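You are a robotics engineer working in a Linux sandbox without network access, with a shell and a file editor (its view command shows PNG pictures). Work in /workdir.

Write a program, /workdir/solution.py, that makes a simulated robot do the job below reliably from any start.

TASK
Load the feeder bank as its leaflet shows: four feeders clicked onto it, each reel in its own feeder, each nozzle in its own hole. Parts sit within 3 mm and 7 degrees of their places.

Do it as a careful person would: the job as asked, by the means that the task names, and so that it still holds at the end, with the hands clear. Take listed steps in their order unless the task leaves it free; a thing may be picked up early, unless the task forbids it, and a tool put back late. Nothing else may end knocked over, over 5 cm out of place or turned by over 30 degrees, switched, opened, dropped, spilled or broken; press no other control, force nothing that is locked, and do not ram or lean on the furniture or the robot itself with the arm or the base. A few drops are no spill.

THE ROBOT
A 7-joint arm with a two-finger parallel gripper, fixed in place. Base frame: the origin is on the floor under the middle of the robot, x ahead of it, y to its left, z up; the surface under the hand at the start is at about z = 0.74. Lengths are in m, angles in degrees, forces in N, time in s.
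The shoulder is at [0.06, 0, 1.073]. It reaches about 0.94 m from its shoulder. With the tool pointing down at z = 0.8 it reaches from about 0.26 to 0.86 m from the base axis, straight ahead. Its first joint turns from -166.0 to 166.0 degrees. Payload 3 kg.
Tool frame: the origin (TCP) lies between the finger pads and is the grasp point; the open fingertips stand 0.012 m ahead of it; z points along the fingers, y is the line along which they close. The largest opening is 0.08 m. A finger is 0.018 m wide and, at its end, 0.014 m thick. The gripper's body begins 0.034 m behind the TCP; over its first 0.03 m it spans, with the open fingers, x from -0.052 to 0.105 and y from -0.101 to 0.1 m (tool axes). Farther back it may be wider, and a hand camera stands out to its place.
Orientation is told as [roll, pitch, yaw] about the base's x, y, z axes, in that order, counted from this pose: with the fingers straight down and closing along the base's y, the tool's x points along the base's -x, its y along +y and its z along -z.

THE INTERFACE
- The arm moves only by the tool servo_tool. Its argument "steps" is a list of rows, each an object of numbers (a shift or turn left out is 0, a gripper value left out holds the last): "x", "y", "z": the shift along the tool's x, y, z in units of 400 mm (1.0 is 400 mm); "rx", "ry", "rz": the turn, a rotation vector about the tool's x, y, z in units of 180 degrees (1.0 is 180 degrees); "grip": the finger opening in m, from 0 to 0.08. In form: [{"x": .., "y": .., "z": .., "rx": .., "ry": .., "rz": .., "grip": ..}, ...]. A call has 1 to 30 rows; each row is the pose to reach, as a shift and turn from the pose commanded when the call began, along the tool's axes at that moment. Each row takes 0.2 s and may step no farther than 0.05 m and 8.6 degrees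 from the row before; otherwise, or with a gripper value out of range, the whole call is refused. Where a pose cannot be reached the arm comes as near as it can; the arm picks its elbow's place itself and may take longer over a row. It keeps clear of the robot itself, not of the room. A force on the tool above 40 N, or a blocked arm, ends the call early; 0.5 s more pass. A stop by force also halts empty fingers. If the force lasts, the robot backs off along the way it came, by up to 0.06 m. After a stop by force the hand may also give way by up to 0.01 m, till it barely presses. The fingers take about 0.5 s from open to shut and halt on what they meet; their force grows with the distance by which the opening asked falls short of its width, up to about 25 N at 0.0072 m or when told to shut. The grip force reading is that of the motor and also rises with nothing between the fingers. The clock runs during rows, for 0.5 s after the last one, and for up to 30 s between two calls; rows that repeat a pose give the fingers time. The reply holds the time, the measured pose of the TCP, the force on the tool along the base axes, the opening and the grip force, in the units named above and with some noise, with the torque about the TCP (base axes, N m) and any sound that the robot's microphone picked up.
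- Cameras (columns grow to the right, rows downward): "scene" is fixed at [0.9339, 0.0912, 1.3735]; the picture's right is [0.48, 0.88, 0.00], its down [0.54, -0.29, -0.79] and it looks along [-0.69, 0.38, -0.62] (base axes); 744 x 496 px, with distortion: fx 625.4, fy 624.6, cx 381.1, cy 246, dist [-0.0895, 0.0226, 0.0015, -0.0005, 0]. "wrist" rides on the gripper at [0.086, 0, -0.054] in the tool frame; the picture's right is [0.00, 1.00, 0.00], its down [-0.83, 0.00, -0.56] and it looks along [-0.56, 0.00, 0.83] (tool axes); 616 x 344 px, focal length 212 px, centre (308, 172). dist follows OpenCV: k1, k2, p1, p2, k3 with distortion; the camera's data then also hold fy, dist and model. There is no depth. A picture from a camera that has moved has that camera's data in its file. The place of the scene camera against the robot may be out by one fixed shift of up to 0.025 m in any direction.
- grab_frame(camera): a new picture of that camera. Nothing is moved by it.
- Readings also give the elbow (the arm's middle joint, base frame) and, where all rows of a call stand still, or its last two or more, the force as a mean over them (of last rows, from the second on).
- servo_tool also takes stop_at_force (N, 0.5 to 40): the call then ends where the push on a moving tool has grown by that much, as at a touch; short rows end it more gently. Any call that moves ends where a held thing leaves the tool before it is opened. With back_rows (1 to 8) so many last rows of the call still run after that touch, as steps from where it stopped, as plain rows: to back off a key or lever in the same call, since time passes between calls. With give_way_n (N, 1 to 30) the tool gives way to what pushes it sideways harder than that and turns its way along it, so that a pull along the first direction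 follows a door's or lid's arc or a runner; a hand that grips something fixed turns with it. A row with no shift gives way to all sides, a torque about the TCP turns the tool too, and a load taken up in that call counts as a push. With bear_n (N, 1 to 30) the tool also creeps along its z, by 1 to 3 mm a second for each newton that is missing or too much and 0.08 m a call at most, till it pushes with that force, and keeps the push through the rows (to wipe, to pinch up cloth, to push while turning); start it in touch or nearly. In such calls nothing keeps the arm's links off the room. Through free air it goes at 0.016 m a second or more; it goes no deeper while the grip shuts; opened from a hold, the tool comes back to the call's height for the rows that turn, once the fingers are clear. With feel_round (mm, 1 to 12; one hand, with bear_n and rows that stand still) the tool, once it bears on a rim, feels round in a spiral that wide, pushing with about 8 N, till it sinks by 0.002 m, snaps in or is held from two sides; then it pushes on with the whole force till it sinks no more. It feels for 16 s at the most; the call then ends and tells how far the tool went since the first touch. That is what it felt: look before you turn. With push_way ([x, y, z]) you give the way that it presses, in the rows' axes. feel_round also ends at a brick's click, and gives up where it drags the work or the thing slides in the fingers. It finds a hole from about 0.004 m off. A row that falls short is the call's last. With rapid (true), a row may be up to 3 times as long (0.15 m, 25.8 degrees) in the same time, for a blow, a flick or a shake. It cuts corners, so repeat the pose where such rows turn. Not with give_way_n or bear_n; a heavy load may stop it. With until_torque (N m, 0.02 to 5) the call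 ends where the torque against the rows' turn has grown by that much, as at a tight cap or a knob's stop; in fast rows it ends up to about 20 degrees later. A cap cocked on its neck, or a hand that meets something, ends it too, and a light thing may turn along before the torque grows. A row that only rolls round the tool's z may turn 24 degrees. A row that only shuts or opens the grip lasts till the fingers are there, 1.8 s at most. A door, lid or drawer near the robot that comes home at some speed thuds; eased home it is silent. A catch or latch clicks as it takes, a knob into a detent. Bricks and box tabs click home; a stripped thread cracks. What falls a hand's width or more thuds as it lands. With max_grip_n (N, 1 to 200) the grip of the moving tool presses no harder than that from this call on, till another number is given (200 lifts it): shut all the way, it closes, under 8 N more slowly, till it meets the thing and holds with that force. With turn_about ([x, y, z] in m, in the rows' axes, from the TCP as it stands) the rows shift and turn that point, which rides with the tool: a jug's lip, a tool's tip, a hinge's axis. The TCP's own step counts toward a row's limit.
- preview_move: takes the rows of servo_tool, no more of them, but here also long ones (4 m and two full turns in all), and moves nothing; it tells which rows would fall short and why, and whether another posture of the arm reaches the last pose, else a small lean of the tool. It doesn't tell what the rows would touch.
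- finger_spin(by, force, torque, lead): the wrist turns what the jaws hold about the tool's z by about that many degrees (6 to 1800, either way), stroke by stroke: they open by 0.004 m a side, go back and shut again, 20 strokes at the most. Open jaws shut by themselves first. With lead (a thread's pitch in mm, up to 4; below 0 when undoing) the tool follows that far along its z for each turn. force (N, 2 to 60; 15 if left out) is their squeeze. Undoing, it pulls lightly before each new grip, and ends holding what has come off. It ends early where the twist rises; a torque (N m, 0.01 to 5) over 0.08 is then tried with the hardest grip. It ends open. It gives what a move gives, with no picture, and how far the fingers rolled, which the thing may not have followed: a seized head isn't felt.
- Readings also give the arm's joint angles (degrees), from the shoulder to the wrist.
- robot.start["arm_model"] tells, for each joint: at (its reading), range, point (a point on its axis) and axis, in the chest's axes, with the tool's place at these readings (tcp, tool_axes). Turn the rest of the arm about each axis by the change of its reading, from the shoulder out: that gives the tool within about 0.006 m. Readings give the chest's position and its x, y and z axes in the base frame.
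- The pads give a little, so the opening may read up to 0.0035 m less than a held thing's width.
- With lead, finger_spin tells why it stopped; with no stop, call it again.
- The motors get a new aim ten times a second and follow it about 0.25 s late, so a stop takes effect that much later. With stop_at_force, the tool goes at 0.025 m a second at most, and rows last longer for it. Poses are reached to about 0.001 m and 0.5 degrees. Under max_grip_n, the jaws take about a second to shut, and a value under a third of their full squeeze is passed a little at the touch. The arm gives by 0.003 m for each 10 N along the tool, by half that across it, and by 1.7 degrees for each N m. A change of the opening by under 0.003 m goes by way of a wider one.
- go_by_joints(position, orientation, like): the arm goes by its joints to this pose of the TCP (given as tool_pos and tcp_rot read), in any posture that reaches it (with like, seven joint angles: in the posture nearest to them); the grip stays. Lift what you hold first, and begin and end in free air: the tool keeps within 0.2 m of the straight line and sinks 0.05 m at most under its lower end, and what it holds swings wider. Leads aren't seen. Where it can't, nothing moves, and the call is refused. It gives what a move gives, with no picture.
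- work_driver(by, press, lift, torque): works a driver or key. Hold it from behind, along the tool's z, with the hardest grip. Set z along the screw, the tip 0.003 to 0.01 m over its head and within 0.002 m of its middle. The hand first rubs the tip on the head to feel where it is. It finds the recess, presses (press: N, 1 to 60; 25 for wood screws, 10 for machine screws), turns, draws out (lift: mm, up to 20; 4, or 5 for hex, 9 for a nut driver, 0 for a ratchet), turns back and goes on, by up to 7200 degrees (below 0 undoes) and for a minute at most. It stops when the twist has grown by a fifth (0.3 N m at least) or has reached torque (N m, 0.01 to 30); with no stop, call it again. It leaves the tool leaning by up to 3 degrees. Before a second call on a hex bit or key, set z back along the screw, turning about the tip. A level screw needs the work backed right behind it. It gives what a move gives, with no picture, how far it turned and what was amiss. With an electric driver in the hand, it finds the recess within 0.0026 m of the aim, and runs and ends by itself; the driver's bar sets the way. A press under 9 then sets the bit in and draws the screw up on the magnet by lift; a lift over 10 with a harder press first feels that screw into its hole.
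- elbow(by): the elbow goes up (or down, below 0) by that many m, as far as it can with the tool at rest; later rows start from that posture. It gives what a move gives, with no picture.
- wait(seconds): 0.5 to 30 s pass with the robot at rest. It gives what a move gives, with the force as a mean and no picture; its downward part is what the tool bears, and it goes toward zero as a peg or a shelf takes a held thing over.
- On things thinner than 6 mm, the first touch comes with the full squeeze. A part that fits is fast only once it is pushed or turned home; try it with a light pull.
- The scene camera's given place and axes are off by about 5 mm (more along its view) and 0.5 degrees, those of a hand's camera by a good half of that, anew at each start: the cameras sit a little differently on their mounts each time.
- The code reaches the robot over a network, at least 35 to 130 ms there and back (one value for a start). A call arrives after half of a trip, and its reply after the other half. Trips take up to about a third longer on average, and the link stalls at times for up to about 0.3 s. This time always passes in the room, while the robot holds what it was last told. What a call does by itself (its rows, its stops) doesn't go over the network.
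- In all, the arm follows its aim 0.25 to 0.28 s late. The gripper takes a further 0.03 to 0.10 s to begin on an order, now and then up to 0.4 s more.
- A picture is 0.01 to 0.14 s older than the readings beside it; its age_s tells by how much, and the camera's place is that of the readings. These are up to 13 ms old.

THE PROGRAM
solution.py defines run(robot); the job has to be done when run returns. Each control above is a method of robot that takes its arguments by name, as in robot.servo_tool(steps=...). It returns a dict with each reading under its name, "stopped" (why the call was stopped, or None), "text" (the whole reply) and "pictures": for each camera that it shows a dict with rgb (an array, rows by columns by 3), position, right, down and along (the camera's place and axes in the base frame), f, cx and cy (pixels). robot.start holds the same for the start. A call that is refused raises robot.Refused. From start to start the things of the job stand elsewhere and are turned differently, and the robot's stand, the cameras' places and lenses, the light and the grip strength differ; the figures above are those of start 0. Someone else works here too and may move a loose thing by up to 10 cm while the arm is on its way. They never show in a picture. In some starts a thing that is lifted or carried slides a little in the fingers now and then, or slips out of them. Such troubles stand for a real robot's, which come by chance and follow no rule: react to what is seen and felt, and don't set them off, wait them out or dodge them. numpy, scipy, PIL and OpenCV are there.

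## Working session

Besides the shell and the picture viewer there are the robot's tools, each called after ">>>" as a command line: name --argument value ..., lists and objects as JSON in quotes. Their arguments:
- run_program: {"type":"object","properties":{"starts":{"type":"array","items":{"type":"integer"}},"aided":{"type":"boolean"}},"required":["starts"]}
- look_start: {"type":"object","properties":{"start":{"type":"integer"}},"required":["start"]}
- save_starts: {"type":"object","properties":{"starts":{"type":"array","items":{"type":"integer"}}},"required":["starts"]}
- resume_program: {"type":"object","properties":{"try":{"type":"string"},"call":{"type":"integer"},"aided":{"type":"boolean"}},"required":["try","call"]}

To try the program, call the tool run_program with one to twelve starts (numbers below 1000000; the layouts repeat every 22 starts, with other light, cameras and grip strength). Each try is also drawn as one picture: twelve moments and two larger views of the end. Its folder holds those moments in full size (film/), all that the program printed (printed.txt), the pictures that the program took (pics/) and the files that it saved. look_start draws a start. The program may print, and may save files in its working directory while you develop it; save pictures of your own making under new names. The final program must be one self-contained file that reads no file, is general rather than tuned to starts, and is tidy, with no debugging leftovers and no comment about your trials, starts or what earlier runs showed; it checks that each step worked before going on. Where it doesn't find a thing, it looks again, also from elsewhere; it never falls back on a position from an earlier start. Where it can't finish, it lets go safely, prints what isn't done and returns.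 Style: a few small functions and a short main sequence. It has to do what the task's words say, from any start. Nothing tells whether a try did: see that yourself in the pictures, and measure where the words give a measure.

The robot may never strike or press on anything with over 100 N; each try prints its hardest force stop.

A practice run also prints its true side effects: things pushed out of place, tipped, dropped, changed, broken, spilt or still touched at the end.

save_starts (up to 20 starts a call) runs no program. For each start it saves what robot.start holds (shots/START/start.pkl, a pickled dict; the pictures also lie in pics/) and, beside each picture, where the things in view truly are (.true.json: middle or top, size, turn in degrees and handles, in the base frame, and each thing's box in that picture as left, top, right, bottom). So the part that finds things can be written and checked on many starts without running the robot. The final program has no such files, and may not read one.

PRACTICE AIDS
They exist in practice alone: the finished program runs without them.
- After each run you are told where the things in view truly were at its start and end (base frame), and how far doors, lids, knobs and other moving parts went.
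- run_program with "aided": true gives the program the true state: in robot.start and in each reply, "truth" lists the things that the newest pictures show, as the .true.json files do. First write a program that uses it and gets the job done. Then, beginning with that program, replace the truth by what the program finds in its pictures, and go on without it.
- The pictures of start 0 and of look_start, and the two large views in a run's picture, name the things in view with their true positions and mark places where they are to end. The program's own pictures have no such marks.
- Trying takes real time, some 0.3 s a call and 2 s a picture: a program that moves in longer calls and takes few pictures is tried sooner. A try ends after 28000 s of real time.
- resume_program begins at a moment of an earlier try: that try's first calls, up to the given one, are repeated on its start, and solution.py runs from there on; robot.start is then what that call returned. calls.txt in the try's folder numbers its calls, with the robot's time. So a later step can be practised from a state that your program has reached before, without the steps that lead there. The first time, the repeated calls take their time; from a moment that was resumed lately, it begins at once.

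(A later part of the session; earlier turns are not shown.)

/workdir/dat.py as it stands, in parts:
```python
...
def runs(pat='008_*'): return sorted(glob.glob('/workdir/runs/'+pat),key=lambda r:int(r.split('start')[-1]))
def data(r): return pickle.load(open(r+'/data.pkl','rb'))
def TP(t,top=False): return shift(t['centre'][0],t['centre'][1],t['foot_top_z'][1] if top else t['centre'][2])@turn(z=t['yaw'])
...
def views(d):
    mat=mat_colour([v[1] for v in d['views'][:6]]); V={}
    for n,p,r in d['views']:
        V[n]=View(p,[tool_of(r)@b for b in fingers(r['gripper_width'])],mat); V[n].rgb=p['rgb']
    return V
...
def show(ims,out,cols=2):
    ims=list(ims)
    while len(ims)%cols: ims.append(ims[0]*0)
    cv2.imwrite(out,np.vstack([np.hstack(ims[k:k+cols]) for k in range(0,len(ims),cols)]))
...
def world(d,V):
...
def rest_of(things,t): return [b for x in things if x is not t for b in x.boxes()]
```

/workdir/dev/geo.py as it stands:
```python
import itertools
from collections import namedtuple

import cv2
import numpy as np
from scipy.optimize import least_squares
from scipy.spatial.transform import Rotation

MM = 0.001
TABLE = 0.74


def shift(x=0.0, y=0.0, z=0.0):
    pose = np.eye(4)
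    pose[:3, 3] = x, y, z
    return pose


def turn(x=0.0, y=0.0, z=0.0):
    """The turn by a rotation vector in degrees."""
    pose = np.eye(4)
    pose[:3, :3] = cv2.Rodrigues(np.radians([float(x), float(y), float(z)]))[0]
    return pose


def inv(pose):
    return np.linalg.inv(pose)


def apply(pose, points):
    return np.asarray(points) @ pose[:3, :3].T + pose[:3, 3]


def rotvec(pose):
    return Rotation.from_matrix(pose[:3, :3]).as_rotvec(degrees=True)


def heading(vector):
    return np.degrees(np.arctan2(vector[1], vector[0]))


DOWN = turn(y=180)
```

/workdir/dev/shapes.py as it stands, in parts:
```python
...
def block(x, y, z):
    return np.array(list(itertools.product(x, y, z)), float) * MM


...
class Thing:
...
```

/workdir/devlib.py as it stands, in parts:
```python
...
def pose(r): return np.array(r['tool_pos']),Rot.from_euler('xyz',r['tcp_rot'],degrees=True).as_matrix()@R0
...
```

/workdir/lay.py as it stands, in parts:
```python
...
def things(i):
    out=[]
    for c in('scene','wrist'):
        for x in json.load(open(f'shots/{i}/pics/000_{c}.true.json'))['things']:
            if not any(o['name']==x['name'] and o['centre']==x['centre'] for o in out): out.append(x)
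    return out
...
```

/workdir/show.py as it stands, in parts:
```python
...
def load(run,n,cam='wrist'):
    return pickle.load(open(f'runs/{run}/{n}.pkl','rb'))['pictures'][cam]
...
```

```bash
cd /workdir; cat dev/scene.py dev/collect.py; cat dat.py
```

```text
LOOK_HEIGHT = 1.07
SURE = {"bank": 0.45, "leaflet": 0.4, "feeder stand": 0.42, "reel stand": 0.42, "feeder": 0.4, "reel": 0.3, "nozzle": 0.4}
MOUNT_SPREAD = (5, 5, 8, 0.5, 0.5, 0.5)
UNKNOWN = shift(z=TABLE) @ box((-1500, 1500), (-1500, 1500), (0, 280))


def hover(radius, bearing, yaw=0):
    return turn(z=bearing) @ shift(radius, 0, LOOK_HEIGHT) @ turn(z=yaw) @ DOWN


class Scene:
    """The things on the table, as the hand's camera has shown them."""

    def __init__(self, arm):
        self.arm, self.things, self.views, self.mount, self.mat = arm, [], [], np.eye(4), None

    def named(self, name):
        return [thing for thing in self.things if thing.name == name]

    def bulk(self, *but):
        return [part for thing in self.things if thing not in but for part in thing.boxes()]

    def snap(self):
        picture = self.arm.robot.grab_frame(camera="wrist")["pictures"]["wrist"]
        if self.mat is None:
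            self.mat = mat_colour(picture["rgb"])
        view = View(picture, [self.arm.pose @ part for part in fingers(self.arm.opening)], self.mat)
        view.pose = view.given @ self.mount
        return view

    def look_from(self, pose, obstacles):
        travel(self.arm, pose, obstacles)
        return self.snap()

    def find_bank(self):
        """Sweeps outward from the hand's bearing until the bank shows, and gives its place."""
        bearing = heading(self.arm.pose[:3, 3])
        for radius, offset in itertools.product((0.56, 0.72), (0, -35, 35, -70, 70)):
            pose = hover(radius, bearing + offset)
            view = self.look_from(pose, [UNKNOWN])
            for guess in Map([view], pose[:2, 3], 0.33).guesses(SHAPES["bank"], SHAPES["bank"].rests[0], 3, []):
                bank = Thing("bank", guess)
                if fit(bank, [view], [], (20, 20, 10, 0.5, 0.5, 15)) > SURE["bank"]:
                    return shift(z=(guess - bank.pose)[2, 3]) @ bank.pose
        raise Trouble("the bank is not to be seen")

    def calibrate(self, bank):
        """Works out from the bank's holes how the camera sits on the hand."""
        for reach in (10, 3):
            fit(bank, self.views, self.bulk(bank), FLAT, reach, MOUNT_SPREAD)
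        self.mount = inv(self.views[0].given) @ self.views[0].pose

    def slots(self, name):
        """The poses in which the stands and the bank would hold a part."""
        poses = [self.bank.pose @ place for part, place in PLACES if part.split()[-1] == name.split()[-1]]
        for ending, stand, place in (("feeder", "feeder stand", shift()), ("reel", "reel stand", shift(y=0.031, z=0.03))):
            if name.endswith(ending):
                poses += [holder.pose @ turn(z=yaw) @ shift(x * MM) @ place
                          for holder in self.named(stand) for yaw in (0, 180) for x in (-51, -17, 17, 51)]
        return poses

    def accept(self, name, poses, spread, count):
        """Takes in the best of these poses that the views bear out."""
        candidates = [Thing(name, pose) for pose in poses]
        for thing in candidates:
            fit(thing, self.views, self.bulk(), spread, 8)
        for thing in sorted(candidates, key=lambda thing: -thing.support):
            core = shift(*thing.middle()) @ box(*[(-3, 3)] * 3)
            if len(self.named(name)) < count and thing.support > SURE[thing.kind] and gaps([core], self.bulk() + [UNDER]) > 0:
                self.things.append(thing)

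    def find(self, name, count, before):
        """Looks for things of one kind: where they were, in the slots, then anywhere."""
        shape = SHAPES[name]
        self.accept(name, [thing.pose for thing in before if thing.name == name] + self.slots(name), FLAT, count)
        for level in (0, 0.013, 0.022):
            if len(self.named(name)) < count:
                guesses = [pose for rest in shape.rests for pose in self.map.guesses(shape, shift(z=level) @ rest, 6, self.bulk())]
                self.accept(name, guesses, FREE if name == "feeder" else FLAT, count)

import pickle, time
def tool_of(r):
    T=shift(*r['tool_pos']); T[:3,:3]=Rotation.from_euler('xyz',r['tcp_rot'],degrees=True).as_matrix(); return T@DOWN
CAM=np.array([.086,0,-.054])
def run(robot):
    ch=Chain(robot.start); out={'start':robot.start,'views':[],'truth':[]}
    log=open('log.txt','w'); cur=[tool_of(robot.start)]
    def add(ts):
        for t in ts:
            if not any(o['name']==t['name'] and np.allclose(o['centre'],t['centre'],atol=.003) for o in out['truth']): out['truth'].append(t)
    add(robot.start['truth'])
    def obst():
        o=[]
        for t in out['truth']:
            s=np.array(t['size'])*500; P=shift(*t['centre'])@turn(z=t['yaw'])
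            if t['name']=='tape feeder' and t['tilt']>45: s=np.array([90,90,14])
            if 'leaflet' in t['name']:
                o.append(shift(*t['centre'][:2],.74)@turn(z=t['yaw'])@shift(y=-.0965)@turn(x=-22)@box((-215,215),(-5,100),(0,300)))
            else: o.append(P@box(*[(-v,v) for v in s]))
        return o
    def free(T): return gaps([T@b for b in HAND+fingers(.08)],obst()).min()>.015
    def jo(T):
        q=ch.solve(T)
        if q is None: return None
        try: r=robot.go_by_joints(position=T[:3,3].tolist(),orientation=Rotation.from_matrix((T@DOWN)[:3,:3]).as_euler('xyz',degrees=True).tolist(),like=q.tolist())
        except robot.Refused as e: print('refused',e,file=log); return None
        cur[0]=T; return r
    def go(T,name):
        if ch.solve(T) is None or (T[2,3]<1.03 and not free(T)): print('no',name,file=log); return False
        if T[2,3]<1.0 or cur[0][2,3]<1.0:
            for X in (cur[0],T):
                if X[2,3]<.99: jo(shift(z=.99-X[2,3])@X)
        r=jo(T)
        if r is None: return False
        g=robot.grab_frame(camera='wrist'); out['views'].append((name,g['pictures']['wrist'],{k:v for k,v in r.items() if k not in('truth','pictures')})); add(g['truth'])
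        print(name,r['joint angles'],r['t'],r['stopped'],file=log); return True
    def hover(p,yaw,z,pitch=0): return shift(p[0],p[1],z)@turn(z=yaw)@turn(y=pitch)@DOWN
    bank=[t for t in out['truth'] if t['name']=='feeder bank'][0]
    b=np.array(bank['centre']); az=heading(b)
    for r,offs,dy in((.52,(-25,0,25),0),(.74,(18,0,-18),180)):
        for o in offs:
            a=np.radians(az+o); go(hover([r*np.cos(a),r*np.sin(a)],az+o+dy,1.07),f's{dy}_{o}')
    b[2]=.762
    for k,(dy,p) in enumerate(((180,0),(90,30),(0,30))):
        R=turn(z=az+dy)@turn(y=p)@DOWN
        look=R[:3,:3]@np.array([-.34,0,.94])
        go(shift(*(b-look*.25-R[:3,:3]@CAM))@R,f'c{k}')
    for k,t in enumerate(list(out['truth'])):
        c=np.array(t['centre']); az=heading(c)
        if t['name']=='tape feeder' and t['tilt']>45:
            for y in(0,180): go(hover(c,t['yaw']+90+y,.89),f'lie{k}_{y}')
        if t['name']=='feeder stand':
            for y in(0,180): go(hover(c,t['yaw']+90+y,.86),f'stand_{y}')
        if t['name']=='reel stand':
            for y in(0,180): go(hover(apply(shift(*c)@turn(z=t['yaw']),[0,.03,0]),t['yaw']+90+y,.91),f'reel_{y}')
        if t['name']=='placer nozzle':
            c=c*min(1,.8/np.hypot(*c[:2]))
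            go(hover(c,az,.87),f'noz{k}') or go(hover(c,az,.92),f'noz{k}')
    pickle.dump(out,open('data.pkl','wb'))
import pickle,glob,time,sys,numpy as np
for f in 'geo boxes kin arm shapes see'.split(): exec(compile(open(f'/workdir/dev/{f}.py').read(),f,'exec'))
np.set_printoptions(precision=2,suppress=True,linewidth=200)
def runs(pat='008_*'): return sorted(glob.glob('/workdir/runs/'+pat),key=lambda r:int(r.split('start')[-1]))
def data(r): return pickle.load(open(r+'/data.pkl','rb'))
def TP(t,top=False): return shift(t['centre'][0],t['centre'][1],t['foot_top_z'][1] if top else t['centre'][2])@turn(z=t['yaw'])
def named(d,n): return [t for t in d['truth'] if t['name']==n]
def tool_of(r):
    T=shift(*r['tool_pos']); T[:3,:3]=Rotation.from_euler('xyz',r['tcp_rot'],degrees=True).as_matrix(); return T@DOWN
def views(d):
    mat=mat_colour([v[1] for v in d['views'][:6]]); V={}
    for n,p,r in d['views']:
        V[n]=View(p,[tool_of(r)@b for b in fingers(r['gripper_width'])],mat); V[n].rgb=p['rgb']
    return V
def draw(view,things,s=2,others=(),reach=1.5):
    im=cv2.resize((255*(view.rgb[...,::-1]/255.)**.8).astype('u1'),None,fx=s,fy=s,interpolation=cv2.INTER_CUBIC)
    im[cv2.resize(np.isnan(view.images['light']).astype('u1'),None,fx=s,fy=s,interpolation=0)>0]//=2
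    for t in things:
        r=edges(t,view,[b for o in list(things)+list(others) if o is not t for b in o.boxes()],reach*MM)
        for p,row in zip(view.project(r[:,:3]),r):
            ok=abs(row[6])<max(row[8],MM) and row[7]>.4
            cv2.circle(im,tuple((((p+.5)*s-.5)*16).astype(int).tolist()),14,(255,0,255) if ok else (0,255,255),-1,cv2.LINE_AA,4)
    return im
def show(ims,out,cols=2):
    ims=list(ims)
    while len(ims)%cols: ims.append(ims[0]*0)
    cv2.imwrite(out,np.vstack([np.hstack(ims[k:k+cols]) for k in range(0,len(ims),cols)]))
def calib(d,V):
    S=[v for n,v in V.items() if n[:2] in('s0','s1') or n[0]=='c']
    t=Thing('bank',TP(named(d,'feeder bank')[0],1))
    fit(t,S,[],FLAT,10,(5,5,8,.5,.5,.5)); fit(t,S,[],FLAT,3,(5,5,8,.5,.5,.5))
    M=inv(S[0].given)@S[0].pose
    for v in V.values(): v.pose=v.given@M
    return t
def truths(d):
    out=[]
    R=named(d,'mini reel'); R=sorted(R,key=lambda t:(inv(TP(R[0]))@TP(t))[0,3])
    for t,n in zip(R,('white','yellow','blue','red')): out.append((n+' reel',TP(t)))
    for t in named(d,'placer nozzle'): out.append(('nozzle',TP(t)@shift(z=-.016)))
    for t in named(d,'tape feeder'): out.append(('feeder',TP(t)@shift(y=.001,z=-.019) if t['tilt']<20 else TP(t)))
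    for n in('feeder stand','reel stand'): out+=[(n,TP(t,1)) for t in named(d,n)]
    for t in d['truth']:
        if 'leaflet' in t['name']: out.append(('leaflet',shift(*t['centre'][:2],.74)@turn(z=t['yaw'])@shift(y=-.0965)))
    return out
def err(T,t):
    c=[P for n,P in T if n in t.name and (n!='feeder' or t.name=='feeder')]
    if not c: return np.zeros(4)+999
    P=min(c,key=lambda P:np.linalg.norm((P-t.pose)[:3,3])); E=inv(P)@t.pose
    return np.r_[E[:3,3]*1000,(heading(E[:3,1])-90+90)%180-90]
def world(d,V):
    S=[v for n,v in V.items() if n[:2] in('s0','s1') or n[0]=='c']; bank=calib(d,V); T=truths(d); things=[bank]
    for n,P in T:
        if n=='nozzle':
            c=[Thing(k+' nozzle',P) for k in('green','orange')]; things.append(max(c,key=lambda t:fit(t,S,[])))
        elif n=='feeder' and P[2,2]>.9 and abs(P[2,3]-.753)>.0004 and P[2,3]<.7526:
            c=[Thing(n,shift(*P[:2,3],.74)@turn(z=heading(P[:3,0])+y+e)@SHAPES[n].rests[k]@shift(z=-.019)) for y in(0,180) for k,e in((1,-7),(2,7),(1,7),(2,-7))]
            things.append(max(c,key=lambda t:fit(t,S,[],(20,20,2,5,5,15))))
        else: things.append(Thing(n,P))
    return things
def rest_of(things,t): return [b for x in things if x is not t for b in x.boxes()]
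```

View /workdir/start0/pics/000_scene.png

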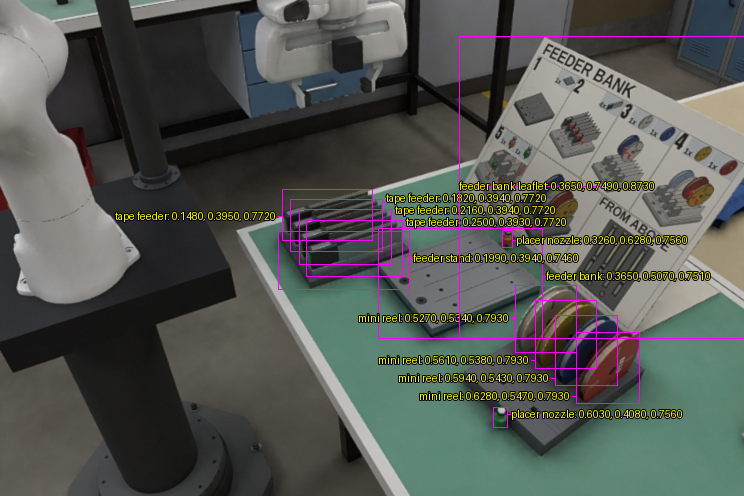

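```bash
cd /workdir; cat dev/exp1.py dev/exp2.py dev/exp3.py dev/exp4.py; cat t1.py t2.py t3.py; cat lay.py; cat mont.py vv.py; ls v | head -100; python3 -c "
import json;d=json.load(open('shots/1/pics/'+sorted(__import__('os').listdir('shots/1/pics'))[2]));print(d)" | head -50
```

```text
import pickle
def run(robot):
    arm=Arm(robot); log=open('log.txt','w'); pics={}
    def L(tag,goal=None):
        r=arm.reply; e='' if goal is None else f" err {np.round((inv(goal)@arm.pose)[:3,3]*1000,1)} {np.round(rotvec(inv(goal)@arm.pose),1)}"
        print(tag,f"t{r['t']} z{r['tool_pos'][2]:.4f} F{r['force']} M{r['wrist_torque']} w{r['gripper_width']} gf{r['gripper_force']}{e} stop={r['stopped']} snd={r.get('sound')}",file=log,flush=True)
    def snap(n):
        g=robot.grab_frame(camera='wrist'); pics[n]=(g['pictures']['wrist'],arm.pose,arm.opening,g['truth']); return g['truth']
    tr=robot.start['truth']
    P=lambda t: shift(*t['centre'])@turn(z=t['yaw'])
    bank=P([t for t in tr if t['name']=='feeder bank'][0])@shift(z=.011)
    fs=[P(t)@shift(y=.001,z=.027) for t in tr if t['name']=='tape feeder']
    for k in (3,2):
        F=fs[k]; G=F@shift(z=-.004)@turn(z=90)@DOWN
        up=shift(z=.03)@G
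        arm.jump(shift(z=.12)@G,arm.chain.solve(G)); arm.grip(.0205); L('open')
        arm.jump(up); L('above',up); snap(f'above{k}')
        arm.line(G,.005,stop_at_force=6); L('down',G); snap(f'down{k}')
        arm.grip(0); L('shut',G); snap(f'shut{k}')
        arm.line(shift(z=.02)@G,.005); L('lift1',shift(z=.02)@G)
        arm.line(shift(z=.08)@G,.02); L('lift2',shift(z=.08)@G)
        arm.note(robot.wait(seconds=1)); L('wait'); print(snap(f'held{k}'),file=log)
        S=bank@shift(x=-.054+.036*k,y=.008,z=.045-.004)@turn(z=90)@DOWN
        arm.jump(shift(z=.07)@S); arm.jump(shift(z=.015)@S); L('over',S); snap(f'over{k}')
        for f in (5,10,15,20,25):
            arm.line(shift(z=-.006)@S,.002,stop_at_force=f); L(f'push{f}',S); print(arm.reply['text'],file=log)
            if 'click' in arm.reply['text'].lower(): break
        snap(f'in{k}')
        arm.line(shift(z=.008)@arm.pose,.002,stop_at_force=5); L('pull',S)
        arm.grip(.021); L('open',S); arm.line(shift(z=.08)@S); L('away'); print([t for t in snap(f'away{k}') if t['name']=='tape feeder'],file=log)
    pickle.dump(pics,open('pics.pkl','wb'))

import pickle
def run(robot):
    if 'arm_model' not in robot.start:
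        robot.start['arm_model']=pickle.load(open('/workdir/shots/0/start.pkl','rb'))['arm_model']; print('no model')
    arm=Arm(robot); log=open('log.txt','w'); pics={}
    def L(tag,goal=None):
        r=arm.reply; e='' if goal is None else f" err {np.round((inv(goal)@arm.pose)[:3,3]*1000,1)} {np.round(rotvec(inv(goal)@arm.pose),1)}"
        print(tag,f"t{r['t']} p{r['tool_pos']} F{r['force']} M{r['wrist_torque']} w{r['gripper_width']}{e} stop={r['stopped']}",[l for l in r['text'].split('\n')[12:]],file=log,flush=True)
    def snap(n):
        g=robot.grab_frame(camera='wrist'); pics[n]=(g['pictures']['wrist'],arm.pose,arm.opening,g['truth']); return g['truth']
    bank=shift(.365,.507,.762)
    S=bank@shift(x=.054,y=.008,z=.045-.004)@turn(z=90)@DOWN
    L('start',S)
    for k in range(2):
        arm.note(robot.servo_tool(steps=[{}]*2)); L('still',S)
    arm.note(robot.servo_tool(steps=[{'z':.004/.4}])); L('z',S)
    arm.note(robot.servo_tool(steps=[{}]*10,bear_n=20,feel_round=4)); L('feel',S)
    print([t for t in snap('a') if t['name']=='tape feeder' and t['centre'][0]>.4],file=log)
    arm.note(robot.servo_tool(steps=[{}]*10,bear_n=25)); L('bear',S)
    print([t for t in snap('b') if t['name']=='tape feeder' and t['centre'][0]>.4],file=log)
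    arm.line(shift(z=.012)@arm.pose,.002,stop_at_force=6); L('pull',S)
    print([t for t in snap('c') if t['name']=='tape feeder' and t['centre'][0]>.4],file=log)
    pickle.dump(pics,open('pics.pkl','wb'))

def run(robot):
    arm=Arm(robot); log=open('log.txt','w'); rng=np.random.default_rng(0)
    print(robot.start['arm_model']['range'],file=log)
    for k in range(14):
        r,a=rng.uniform(.42,.8),rng.uniform(-10,30)
        G=turn(z=a)@shift(r,0,.95)@turn(z=rng.uniform(0,180))@DOWN; o=[]
        def L(goal): o.append('%5.1f %4.1f'%tuple((inv(goal)@arm.pose)[:2,3]*1000))
        arm.jump(shift(z=.06)@G,arm.chain.solve(G)); arm.line(shift(z=.02)@G); L(G)
        arm.jump(G); L(G); arm.jump(G); L(G)
        c=shift(*(G-arm.pose)[:3,3]); arm.jump(c@G); L(G)
        for d in (.004,.008): arm.jump(shift(z=-d)@c@G); L(G)
        arm.grip(rng.choice([.03,.0])); arm.grip(.02); L(G)
        print(*o,arm.opening,sep=' |',file=log)

import pickle
def run(robot):
    arm=Arm(robot); log=open('log.txt','w'); pics={}; n=[0]
    def L(tag,goal=None):
        r=arm.reply; e='' if goal is None else f" err {np.round((inv(goal)@arm.pose)[:3,3]*1000,1)} {np.round(rotvec(inv(goal)@arm.pose),1)}"
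        print(tag,f"t{r['t']} z{r['tool_pos'][2]} F{r['force']} w{r['gripper_width']}{e} stop={(r['stopped'] or '')[:50]}",[l for l in r['text'].split('\n') if 'heard' in l or 'so far' in l],file=log,flush=True)
    def snap(n):
        g=robot.grab_frame(camera='wrist'); pics[n]=(g['pictures']['wrist'],arm.pose,arm.opening,g['truth']); return g['truth']
    def near(tr,T,name):
        t=min([t for t in tr if t['name']==name],key=lambda t:np.linalg.norm(t['centre']-T[:3,3])); print('   truth',t['centre'],t['yaw'],t['tilt'],t['foot_top_z'],file=log)
    def exact(T):
        arm.jump(T); e=(T-arm.pose)[:3,3]; arm.jump(shift(*e)@T); return shift(*e)
    tr=robot.start['truth']
    P=lambda t: shift(*t['centre'])@turn(z=t['yaw'])
    bank=shift(.365,.507,.762)
    fs=[shift(.199,.394,.799)@turn(z=-1)@shift(x=-.051+.034*k,y=.001) for k in range(4)]
    for k in (3,2,1,0):
        G=fs[k]@shift(y=-.006,z=-.004)@turn(z=90)@DOWN
        arm.jump(shift(z=.08)@G,arm.chain.solve(G)); arm.grip(.02)
        b=exact(shift(z=.019)@G); L('above',G)
        arm.jump(b@shift(z=.013)@G); L('enter',G)
        arm.jump(b@G); L('down',G)
        arm.grip(0); L('shut',G)
        arm.line(shift(z=.012)@G,.004); arm.line(shift(z=.08)@G,.02); L('lift',shift(z=.08)@G)
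        S=bank@shift(x=-.054+.036*k,y=.0135-.006,z=.046-.004)@turn(z=90)@DOWN
        arm.jump(shift(z=.07)@S); arm.jump(shift(z=.012)@S); L('over',S); snap(f'over{k}')
        arm.note(robot.servo_tool(steps=[{}]*10,bear_n=20,feel_round=4)); L('feel',S)
        arm.line(shift(z=.004)@arm.pose,.002,stop_at_force=6); L('pull',S)
        arm.grip(.021); L('open',S); arm.line(shift(z=.08)@S); L('away'); near(snap(f'away{k}'),S,'tape feeder')
    rs=sorted([t for t in tr if t['name']=='mini reel'],key=lambda t:t['centre'][0])
    for t,k in zip([rs[i] for i in (0,2,1,3)],(1,0,3,2)):
        G=P(t)@shift(z=.04)@turn(z=90)@DOWN
        arm.jump(shift(z=.10)@G,arm.chain.solve(G)); arm.grip(.02); arm.jump(shift(z=.03)@G); snap(f'rabove{k}')
        arm.line(G,.005,stop_at_force=6); L('rdown',G); arm.grip(0); L('shut',G)
        arm.line(shift(z=.13)@G,.02); L('lift')
        S=bank@shift(x=-.054+.036*k,y=.0135+.023,z=.05+.04)@turn(z=90)@DOWN
        arm.jump(shift(z=.11)@S); arm.jump(shift(z=.052)@S); L('over',S); snap(f'rover{k}')
        arm.line(shift(z=-.004)@S,.002,stop_at_force=3); L('set',S)
        if not arm.reply['stopped']: arm.line(shift(z=-.02)@S,.002,stop_at_force=3); L('set',S)
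        near(snap(f'rin{k}'),S,'mini reel')
        arm.grip(.02); L('open',S); arm.line(shift(z=.08)@S); near(snap(f'raway{k}'),S,'mini reel')
    for t,x in zip([t for t in tr if t['name']=='placer nozzle'],(-.024,.024)):
        G=shift(*t['centre'][:2],.772)@turn(z=90)@DOWN
        arm.jump(shift(z=.2)@G,arm.chain.solve(G)); arm.grip(.03); arm.jump(shift(z=.04)@G); snap(f'nabove{x}')
        arm.line(G,.005,stop_at_force=6); L('ndown',G); arm.grip(0); L('shut',G); snap(f'nshut{x}')
        arm.line(shift(z=.15)@G,.02); L('lift'); snap(f'nheld{x}')
        S=bank@shift(x=x,y=-.079,z=.032)@turn(z=90)@DOWN
        arm.jump(shift(z=.13)@S); arm.line(shift(z=.02)@S); arm.jump(shift(z=.003)@S); L('over',S); snap(f'nover{x}')
        arm.note(robot.servo_tool(steps=[{}]*10,bear_n=10,feel_round=3)); L('feel',S)
        near(snap(f'nin{x}'),S,'placer nozzle')
        arm.line(shift(z=.003)@arm.pose,.001,stop_at_force=3); L('pull',S)
        arm.note(robot.servo_tool(steps=[{}]*5,bear_n=10)); L('bear',S)
        arm.grip(.02); L('open',S); arm.line(shift(z=.04)@S); near(snap(f'naway{x}'),S,'placer nozzle'); arm.line(shift(z=.15)@S)
    pickle.dump(pics,open('pics.pkl','wb'))
from dat import *
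for r in runs():
    d=data(r); V=views(d); S=[v for n,v in V.items() if n[:2] in('s0','s1')]; C=[v for n,v in V.items() if n[0]=='c']
    B=TP(named(d,'feeder bank')[0],1); t0=time.time()
    m=Map(S,B[:2,3],.4); g=m.guesses(SHAPES['bank'],SHAPES['bank'].rests[0],6); t1=time.time()
    res=[]
    for s,P in g:
        t=Thing('bank',P); res.append((fit(t,S,[]),s,t))
    res.sort(key=lambda x:-x[0]); t=res[0][2]; t2=time.time()
    out=[]
    for VV in (S,S+C,list(V.values())):
        for v in VV: v.pose=v.given@inv(S[0].given)@S[0].pose
        q=fit(t,VV,[],FLAT,6,(4,4,4,.5,.5,.5)); q=fit(t,VV,[],FLAT,3,(4,4,4,.5,.5,.5)); M=inv(S[0].given)@S[0].pose; E=inv(B)@t.pose
        out.append(f'   {q:.2f} bank {E[:3,3]*1000} {rotvec(E)[2]:.2f} mount {M[:3,3]*1000} {rotvec(M)}')
    print(r[-7:],f'{t1-t0:.1f} {t2-t1:.1f}',[(round(float(a),2),int(b)) for a,b,_ in res]); print('\n'.join(out))
from dat import *
cv2.setNumThreads(1)
for r in runs()[int(sys.argv[1]):int(sys.argv[2])]:
    d=data(r); V=views(d); S=[v for n,v in V.items() if n[:2] in('s0','s1') or n[0]=='c']; bank=calib(d,V); T=truths(d)
    m=Map(S,bank.pose[:2,3],.4); print(r)
    for name,sh in SHAPES.items():
        if name not in sys.argv[3:]: continue
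        for k,rest in enumerate(sh.rests[:3 if name=='feeder' else 1]):
            t0=time.time(); g=m.guesses(sh,rest,6 if name=='feeder' and k==0 else 4); t1=time.time(); o=[]
            for s,P in g:
                t=Thing(name,P); q=fit(t,S,bank.boxes(),(20,20,2,3,3,15) if k else FLAT); e=err(T,t)
                o.append(f"{s:.0f}/{q:.2f}"+(f"[{e[0]:.0f},{e[1]:.0f},{e[3]:.0f}]" if np.hypot(*e[:2])<25 else ''))
            print(f'  {name[:12]:12s} {t1-t0:.1f} {time.time()-t1:.1f}',*o)
from dat import *
d=data('runs/008_start23'); V=views(d); S=[v for n,v in V.items() if n[:2] in('s0','s1') or n[0]=='c']; bank=calib(d,V); T=truths(d)
things=[bank]; print(list(V))
for n,P in T:
    if n=='nozzle':
        c=[Thing(k+' nozzle',P) for k in('green','orange')]; things.append(max(c,key=lambda t:fit(t,S,[])))
    elif n=='feeder' and P[2,3]<.752:
        c=[Thing(n,shift(*P[:2,3],.74)@turn(z=heading(P[:3,0])+y-7)@SHAPES[n].rests[1]@shift(z=-.019)) for y in(0,180)]
        things.append(max(c,key=lambda t:fit(t,S,[])))
    else: things.append(Thing(n,P))
for t in things:
    o=[b for x in things if x is not t for b in x.boxes()]
    print(t.name,fit(t,list(V.values()),o,FLAT,4),err(T,t))
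show([draw(V[n],things,1.4) for n in ('s0_0','s180_0','stand_0','reel_0','lie8_0','c1')],'v/a.png')
import json,pickle,numpy as np,cv2
def things(i):
    out=[]
    for c in('scene','wrist'):
        for x in json.load(open(f'shots/{i}/pics/000_{c}.true.json'))['things']:
            if not any(o['name']==x['name'] and o['centre']==x['centre'] for o in out): out.append(x)
    return out
if __name__=='__main__':
  for i in list(range(24)):
    t=things(i)
    d=pickle.load(open(f'shots/{i}/start.pkl','rb'))
    print('==',i,d['tool_pos'])
    s=''
    for x in t:
        c=x['centre']
        if x['name']=='mini reel': continue
        s+=f" | {x['name'].replace('feeder ','f').replace('placer ','')} {c[0]:.3f},{c[1]:.3f} r{np.hypot(*c[:2]):.2f} y{x['yaw']:.0f}"+(f" T{x['tilt']}" if x['tilt'] else '')
    print(s, ' reels', [round(np.hypot(*x['centre'][:2]),2) for x in t if x['name']=='mini reel'])
import sys,pickle,cv2,numpy as np
def mont(ims,out,cols=2,s=1):
    ims=[cv2.resize(np.ascontiguousarray(i[...,::-1]),None,fx=s,fy=s,interpolation=cv2.INTER_CUBIC) for i in ims]
    H=max(i.shape[0] for i in ims);W=max(i.shape[1] for i in ims)
    ims=[cv2.copyMakeBorder(i,0,H-i.shape[0],0,W-i.shape[1],0) for i in ims]
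    while len(ims)%cols: ims.append(ims[0]*0)
    cv2.imwrite(out,np.vstack([np.hstack(ims[k:k+cols]) for k in range(0,len(ims),cols)]))
import sys,pickle
from mont import mont
d=pickle.load(open(f'runs/{sys.argv[1]}/data.pkl','rb'))
names=[v[0] for v in d['views']]; print(names)
sel=[v for v in d['views'] if any(v[0].startswith(p) for p in sys.argv[3:])]
mont([v[1]['rgb'] for v in sel],sys.argv[2],cols=2 if len(sel)<=6 else 3)
a.png
b.png
c.png
d.png
list.txt
sc0.png
sc12.png
sc16.png
sc4.png
sc8.png
{'time_s': 0.0, 'things': [{'name': 'feeder bank', 'centre': [0.612, 0.143, 0.751], 'size': [0.156, 0.19, 0.022], 'yaw': -42.0, 'tilt': 0, 'foot_top_z': [0.74, 0.762], 'box': [373, 258, 532, 354]}, {'name': 'mini reel', 'centre': [0.77, -0.011, 0.793], 'size': [0.011, 0.1, 0.1], 'yaw': -39.0, 'tilt': 1, 'foot_top_z': [0.742, 0.844], 'box': [509, 333, 575, 402]}, {'name': 'mini reel', 'centre': [0.717, 0.031, 0.793], 'size': [0.011, 0.1, 0.1], 'yaw': -39.0, 'tilt': 1, 'foot_top_z': [0.742, 0.844], 'box': [474, 305, 538, 370]}, {'name': 'mini reel', 'centre': [0.797, -0.033, 0.793], 'size': [0.011, 0.1, 0.1], 'yaw': -39.0, 'tilt': 1, 'foot_top_z': [0.742, 0.844], 'box': [527, 348, 596, 420]}, {'name': 'mini reel', 'centre': [0.744, 0.01, 0.793], 'size': [0.011, 0.1, 0.1], 'yaw': -39.0, 'tilt': 1, 'foot_top_z': [0.742, 0.844], 'box': [491, 319, 556, 385]}, {'name': 'placer nozzle', 'centre': [0.859, 0.04, 0.756], 'size': [0.016, 0.016, 0.032], 'yaw': -168.0, 'tilt': 0, 'foot_top_z': [0.74, 0.772], 'box': [606, 370, 619, 391]}, {'name': 'placer nozzle', 'centre': [0.578, -0.054, 0.756], 'size': [0.016, 0.016, 0.032], 'yaw': 102.0, 'tilt': 0, 'foot_top_z': [0.74, 0.772], 'box': [380, 365, 392, 387]}, {'name': 'tape feeder', 'centre': [0.429, 0.314, 0.772], 'size': [0.018, 0.152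, 0.054], 'yaw': -45.0, 'tilt': 0, 'foot_top_z': [0.745, 0.799], 'box': [338, 200, 418, 240]}, {'name': 'tape feeder', 'centre': [0.363, 0.16, 0.749], 'size': [0.018, 0.152, 0.054], 'yaw': -143.0, 'tilt': 90, 'foot_top_z': [0.74, 0.758], 'box': [292, 239, 329, 298]}, {'name': 'tape feeder', 'centre': [0.477, 0.266, 0.772], 'size': [0.018, 0.152, 0.054], 'yaw': -45.0, 'tilt': 0, 'foot_top_z': [0.745, 0.799], 'box': [353, 216, 436, 258]}, {'name': 'tape feeder', 'centre': [0.502, 0.03, 0.749], 'size': [0.018, 0.152, 0.054], 'yaw': -117.0, 'tilt': 90, 'foot_top_z': [0.74, 0.758], 'box': [315, 297, 398, 370]}, {'name': 'feeder stand', 'centre': [0.465, 0.278, 0.746], 'size': [0.14, 0.17, 0.013], 'yaw': -45.0, 'tilt': 0, 'foot_top_z': [0.74, 0.753], 'box': [332, 233, 452, 280]}, {'name': 'feeder bank leaflet', 'centre': [0.752, 0.307, 0.873], 'size': [0.42, 0.193, 0.265], 'yaw': -45.0, 'tilt': 0, 'foot_top_z': [0.74, 1.005], 'box': [444, 81, 719, 362]}]}
```

```bash
cd /workdir; cat > top.py <<'EOF'
from dat import *
from lay import things
ims=[]
for i in range(22):
    ts=things(i)+things(i+22) if i<18 else things(i)
    ts=things(i)
    b=[t for t in ts if t['name']=='feeder bank'][0]; B=TP(b); im=np.full((330,400,3),255,'u1')
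    def px(p): q=apply(inv(B),p); return np.c_[200+q[:,0]*420,165-q[:,1]*420].astype('i4')
    for t in ts:
        s=np.array(t['size'])*500
        if t['name']=='tape feeder' and t['tilt']>45: s=np.array([27,76,9])
        c={'tape feeder':(0,0,255),'placer nozzle':(0,160,0),'mini reel':(255,0,0)}.get(t['name'],(90,90,90))
        cv2.polylines(im,[cv2.convexHull(px(apply(TP(t),block((-s[0],s[0]),(-s[1],s[1]),(0,)))))],True,c,1)
    for r in(.3,.8,.86):
        a=np.radians(np.arange(-180,181,3)); cv2.polylines(im,[px(np.c_[r*np.cos(a),r*np.sin(a),a*0])],False,(200,200,200),1)
    cv2.putText(im,str(i),(5,20),0,.7,(0,0,0),2); cv2.rectangle(im,(0,0),(399,329),(0,0,0)); ims.append(im)
show(ims[:12],'v/a.png',4); show(ims[12:],'v/b.png',4)
EOF
python3 top.py
```

```text
(no output)
```

View /workdir/v/a.png

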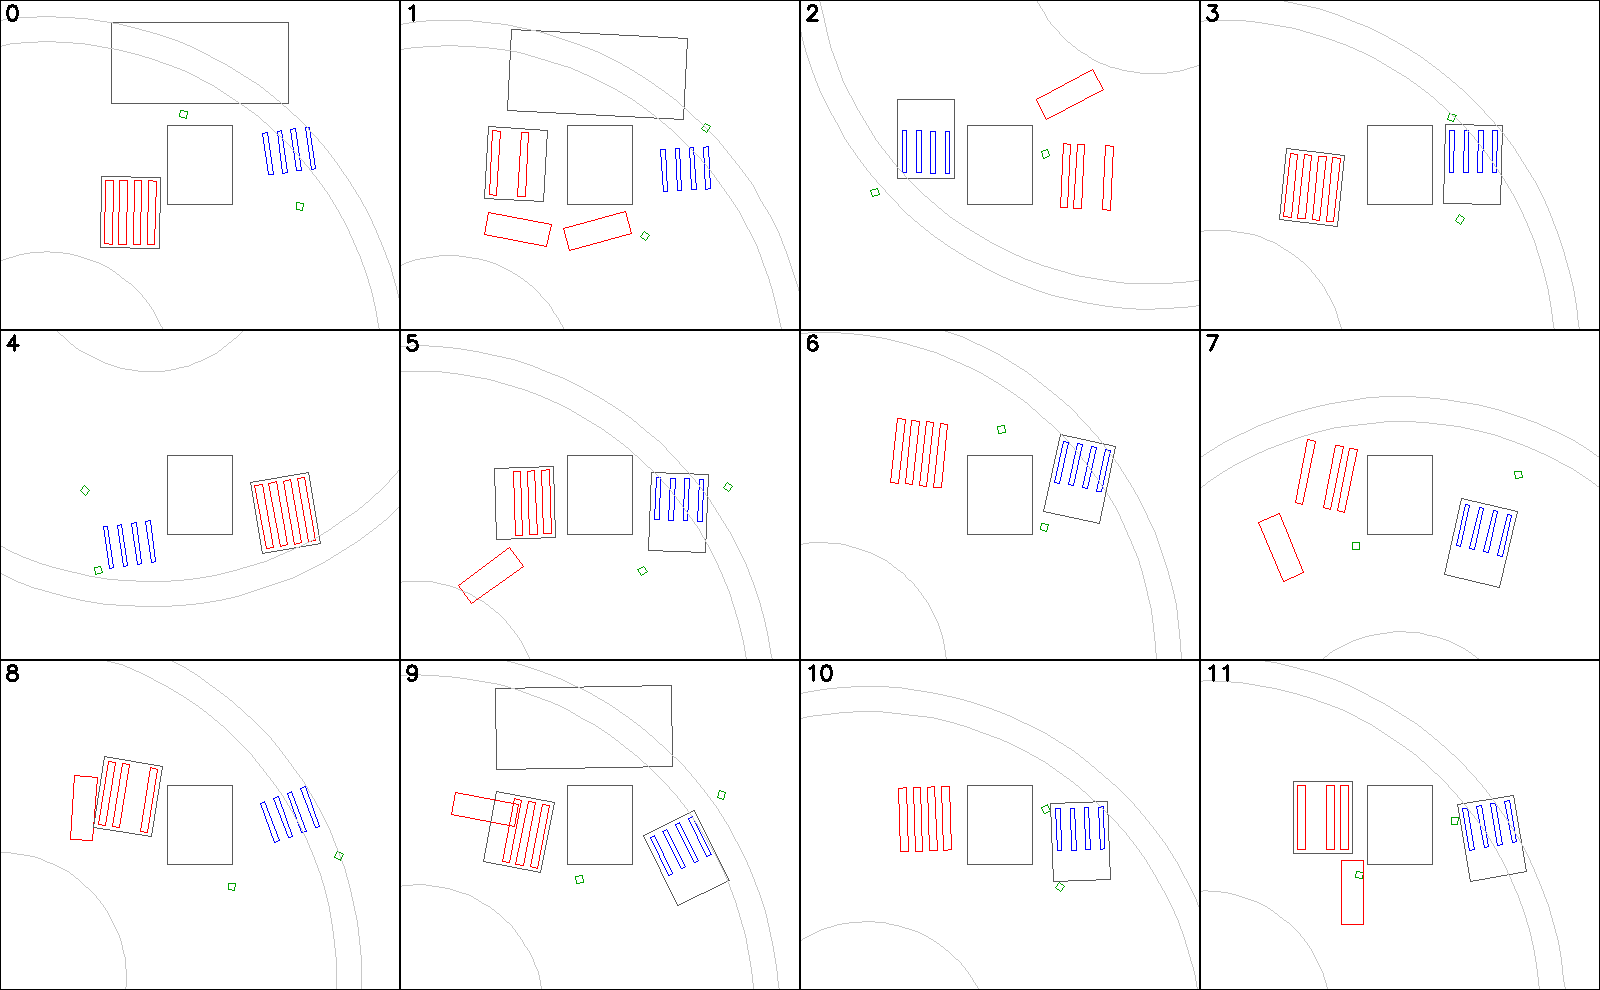

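View /workdir/v/b.png

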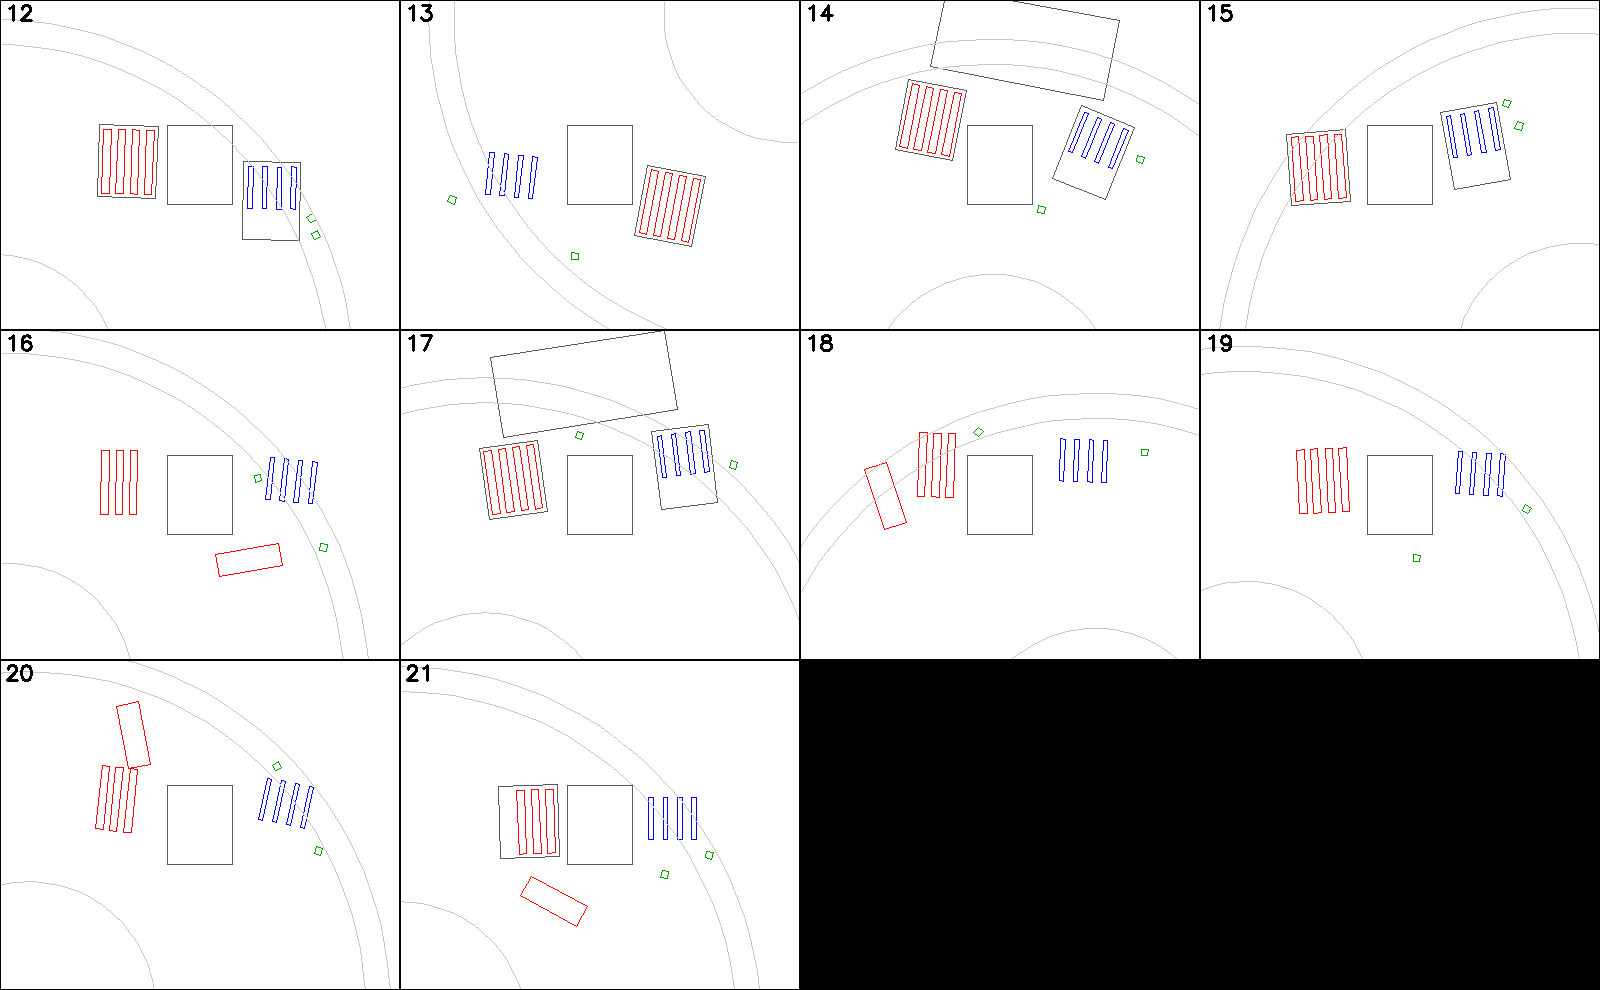

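```bash
cd /workdir; sed -i 's/^import itertools$/import itertools\nimport re/' dev/geo.py; cat > t4.py <<'EOF'
from dat import *
cv2.setNumThreads(1)
for r in runs()[int(sys.argv[1])::2]:
    d=data(r); V=views(d); W=world(d,V); S=[v for n,v in V.items() if n[:2] in('s0','s1') or n[0]=='c']
    o=[]
    for t in W:
        if t.name=='feeder' and t.pose[2,2]>.9 and 'stand_0' in V and 'stand_180' in V:
            fit(t,S,rest_of(W,t),FLAT,4); P=t.pose; e=[]
            for n in('stand_0','stand_180'):
                u=Thing('feeder',P); q=fit(u,[V[n]],rest_of(W,t),(3,3,.3,.1,.1,2),4); e.append((inv(P)@u.pose)[:2,3]*1000); e[-1]=np.r_[e[-1],q]
            o.append('(%.1f %.1f q%.2f|%.1f %.1f q%.2f)'%tuple(np.r_[e[0],e[1]]))
    print(r[-7:],*o)
EOF
export OMP_NUM_THREADS=1; python3 t4.py 0 > /tmp/a & python3 t4.py 1 > /tmp/b; wait; cat /tmp/a /tmp/b
```

```text
start22 (-0.2 -1.7 q0.75|-0.7 -0.2 q0.61) (-0.4 -1.2 q0.59|-1.0 0.0 q0.61) (-0.8 -0.8 q0.64|-1.3 -0.4 q0.62) (-0.8 -0.8 q0.72|-1.4 -0.1 q0.71)
start24 (-0.5 -0.5 q0.72|-0.8 1.3 q0.58) (-1.4 -0.4 q0.56|-1.4 1.5 q0.56) (-1.4 -0.7 q0.71|-1.4 1.1 q0.67)
start29 (-0.0 -0.5 q0.75|-0.9 0.6 q0.68) (-1.0 -0.2 q0.63|-1.7 0.6 q0.63) (-1.2 -0.7 q0.73|-2.0 0.5 q0.69)
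start31 (1.4 -0.1 q0.07|0.3 0.1 q0.04) (-0.5 -1.3 q0.66|-0.1 0.2 q0.61) (-0.9 -1.0 q0.67|-0.6 0.2 q0.63) (-1.1 -1.5 q0.74|-0.8 0.0 q0.71)
start38 (-0.3 -0.5 q0.75|-0.5 -0.4 q0.68) (-0.6 -0.0 q0.58|-0.8 0.1 q0.60) (-0.8 -0.0 q0.65|-0.9 0.1 q0.62)
start42 (0.4 -0.1 q0.65|0.2 0.1 q0.66) (-0.1 0.1 q0.63|-0.2 0.3 q0.60) (-0.5 -0.1 q0.70|-0.6 0.3 q0.62)
start23 (0.4 -0.3 q0.74|-0.2 -0.2 q0.70) (-0.5 -0.1 q0.66|-0.9 -0.1 q0.61)
start27 (-0.9 0.9 q0.55|0.3 -0.1 q0.61) (-1.0 1.0 q0.58|0.1 -0.0 q0.65) (-1.5 0.5 q0.72|-0.5 0.1 q0.74)
start30 (0.4 -0.1 q0.68|-0.2 -0.1 q0.61) (-0.2 0.3 q0.63|-0.7 -0.3 q0.64) (-0.6 -0.1 q0.72|-1.0 -0.2 q0.69)
start33 (-0.1 -0.1 q0.71|-0.2 -0.4 q0.71) (-0.6 0.6 q0.63|-1.0 -0.5 q0.65) (-0.8 -0.1 q0.74|-1.2 -0.6 q0.71)
start40 (-1.0 -0.1 q0.62|-1.5 0.8 q0.57) (-1.4 0.1 q0.59|-1.7 0.7 q0.60) (-1.6 -0.4 q0.68|-1.9 0.5 q0.64)
start43 (-0.9 -0.3 q0.63|-0.5 0.3 q0.62) (-1.2 0.3 q0.61|-0.6 0.2 q0.63) (-1.6 -0.4 q0.67|-1.1 0.1 q0.71)
```

```bash
cd /workdir; cat > t5.py <<'EOF'
from dat import *
ims=[]
for s in (30,27,31,33,24,40):
    d=data(f'runs/008_start{s}'); n=[v for v in d['views'] if v[0].startswith('lie')]
    if n: ims.append(cv2.resize(n[0][1]['rgb'][...,::-1],None,fx=1.3,fy=1.3,interpolation=cv2.INTER_CUBIC))
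show(ims,'v/a.png',2)
EOF
python3 t5.py
```

```text
(no output)
```

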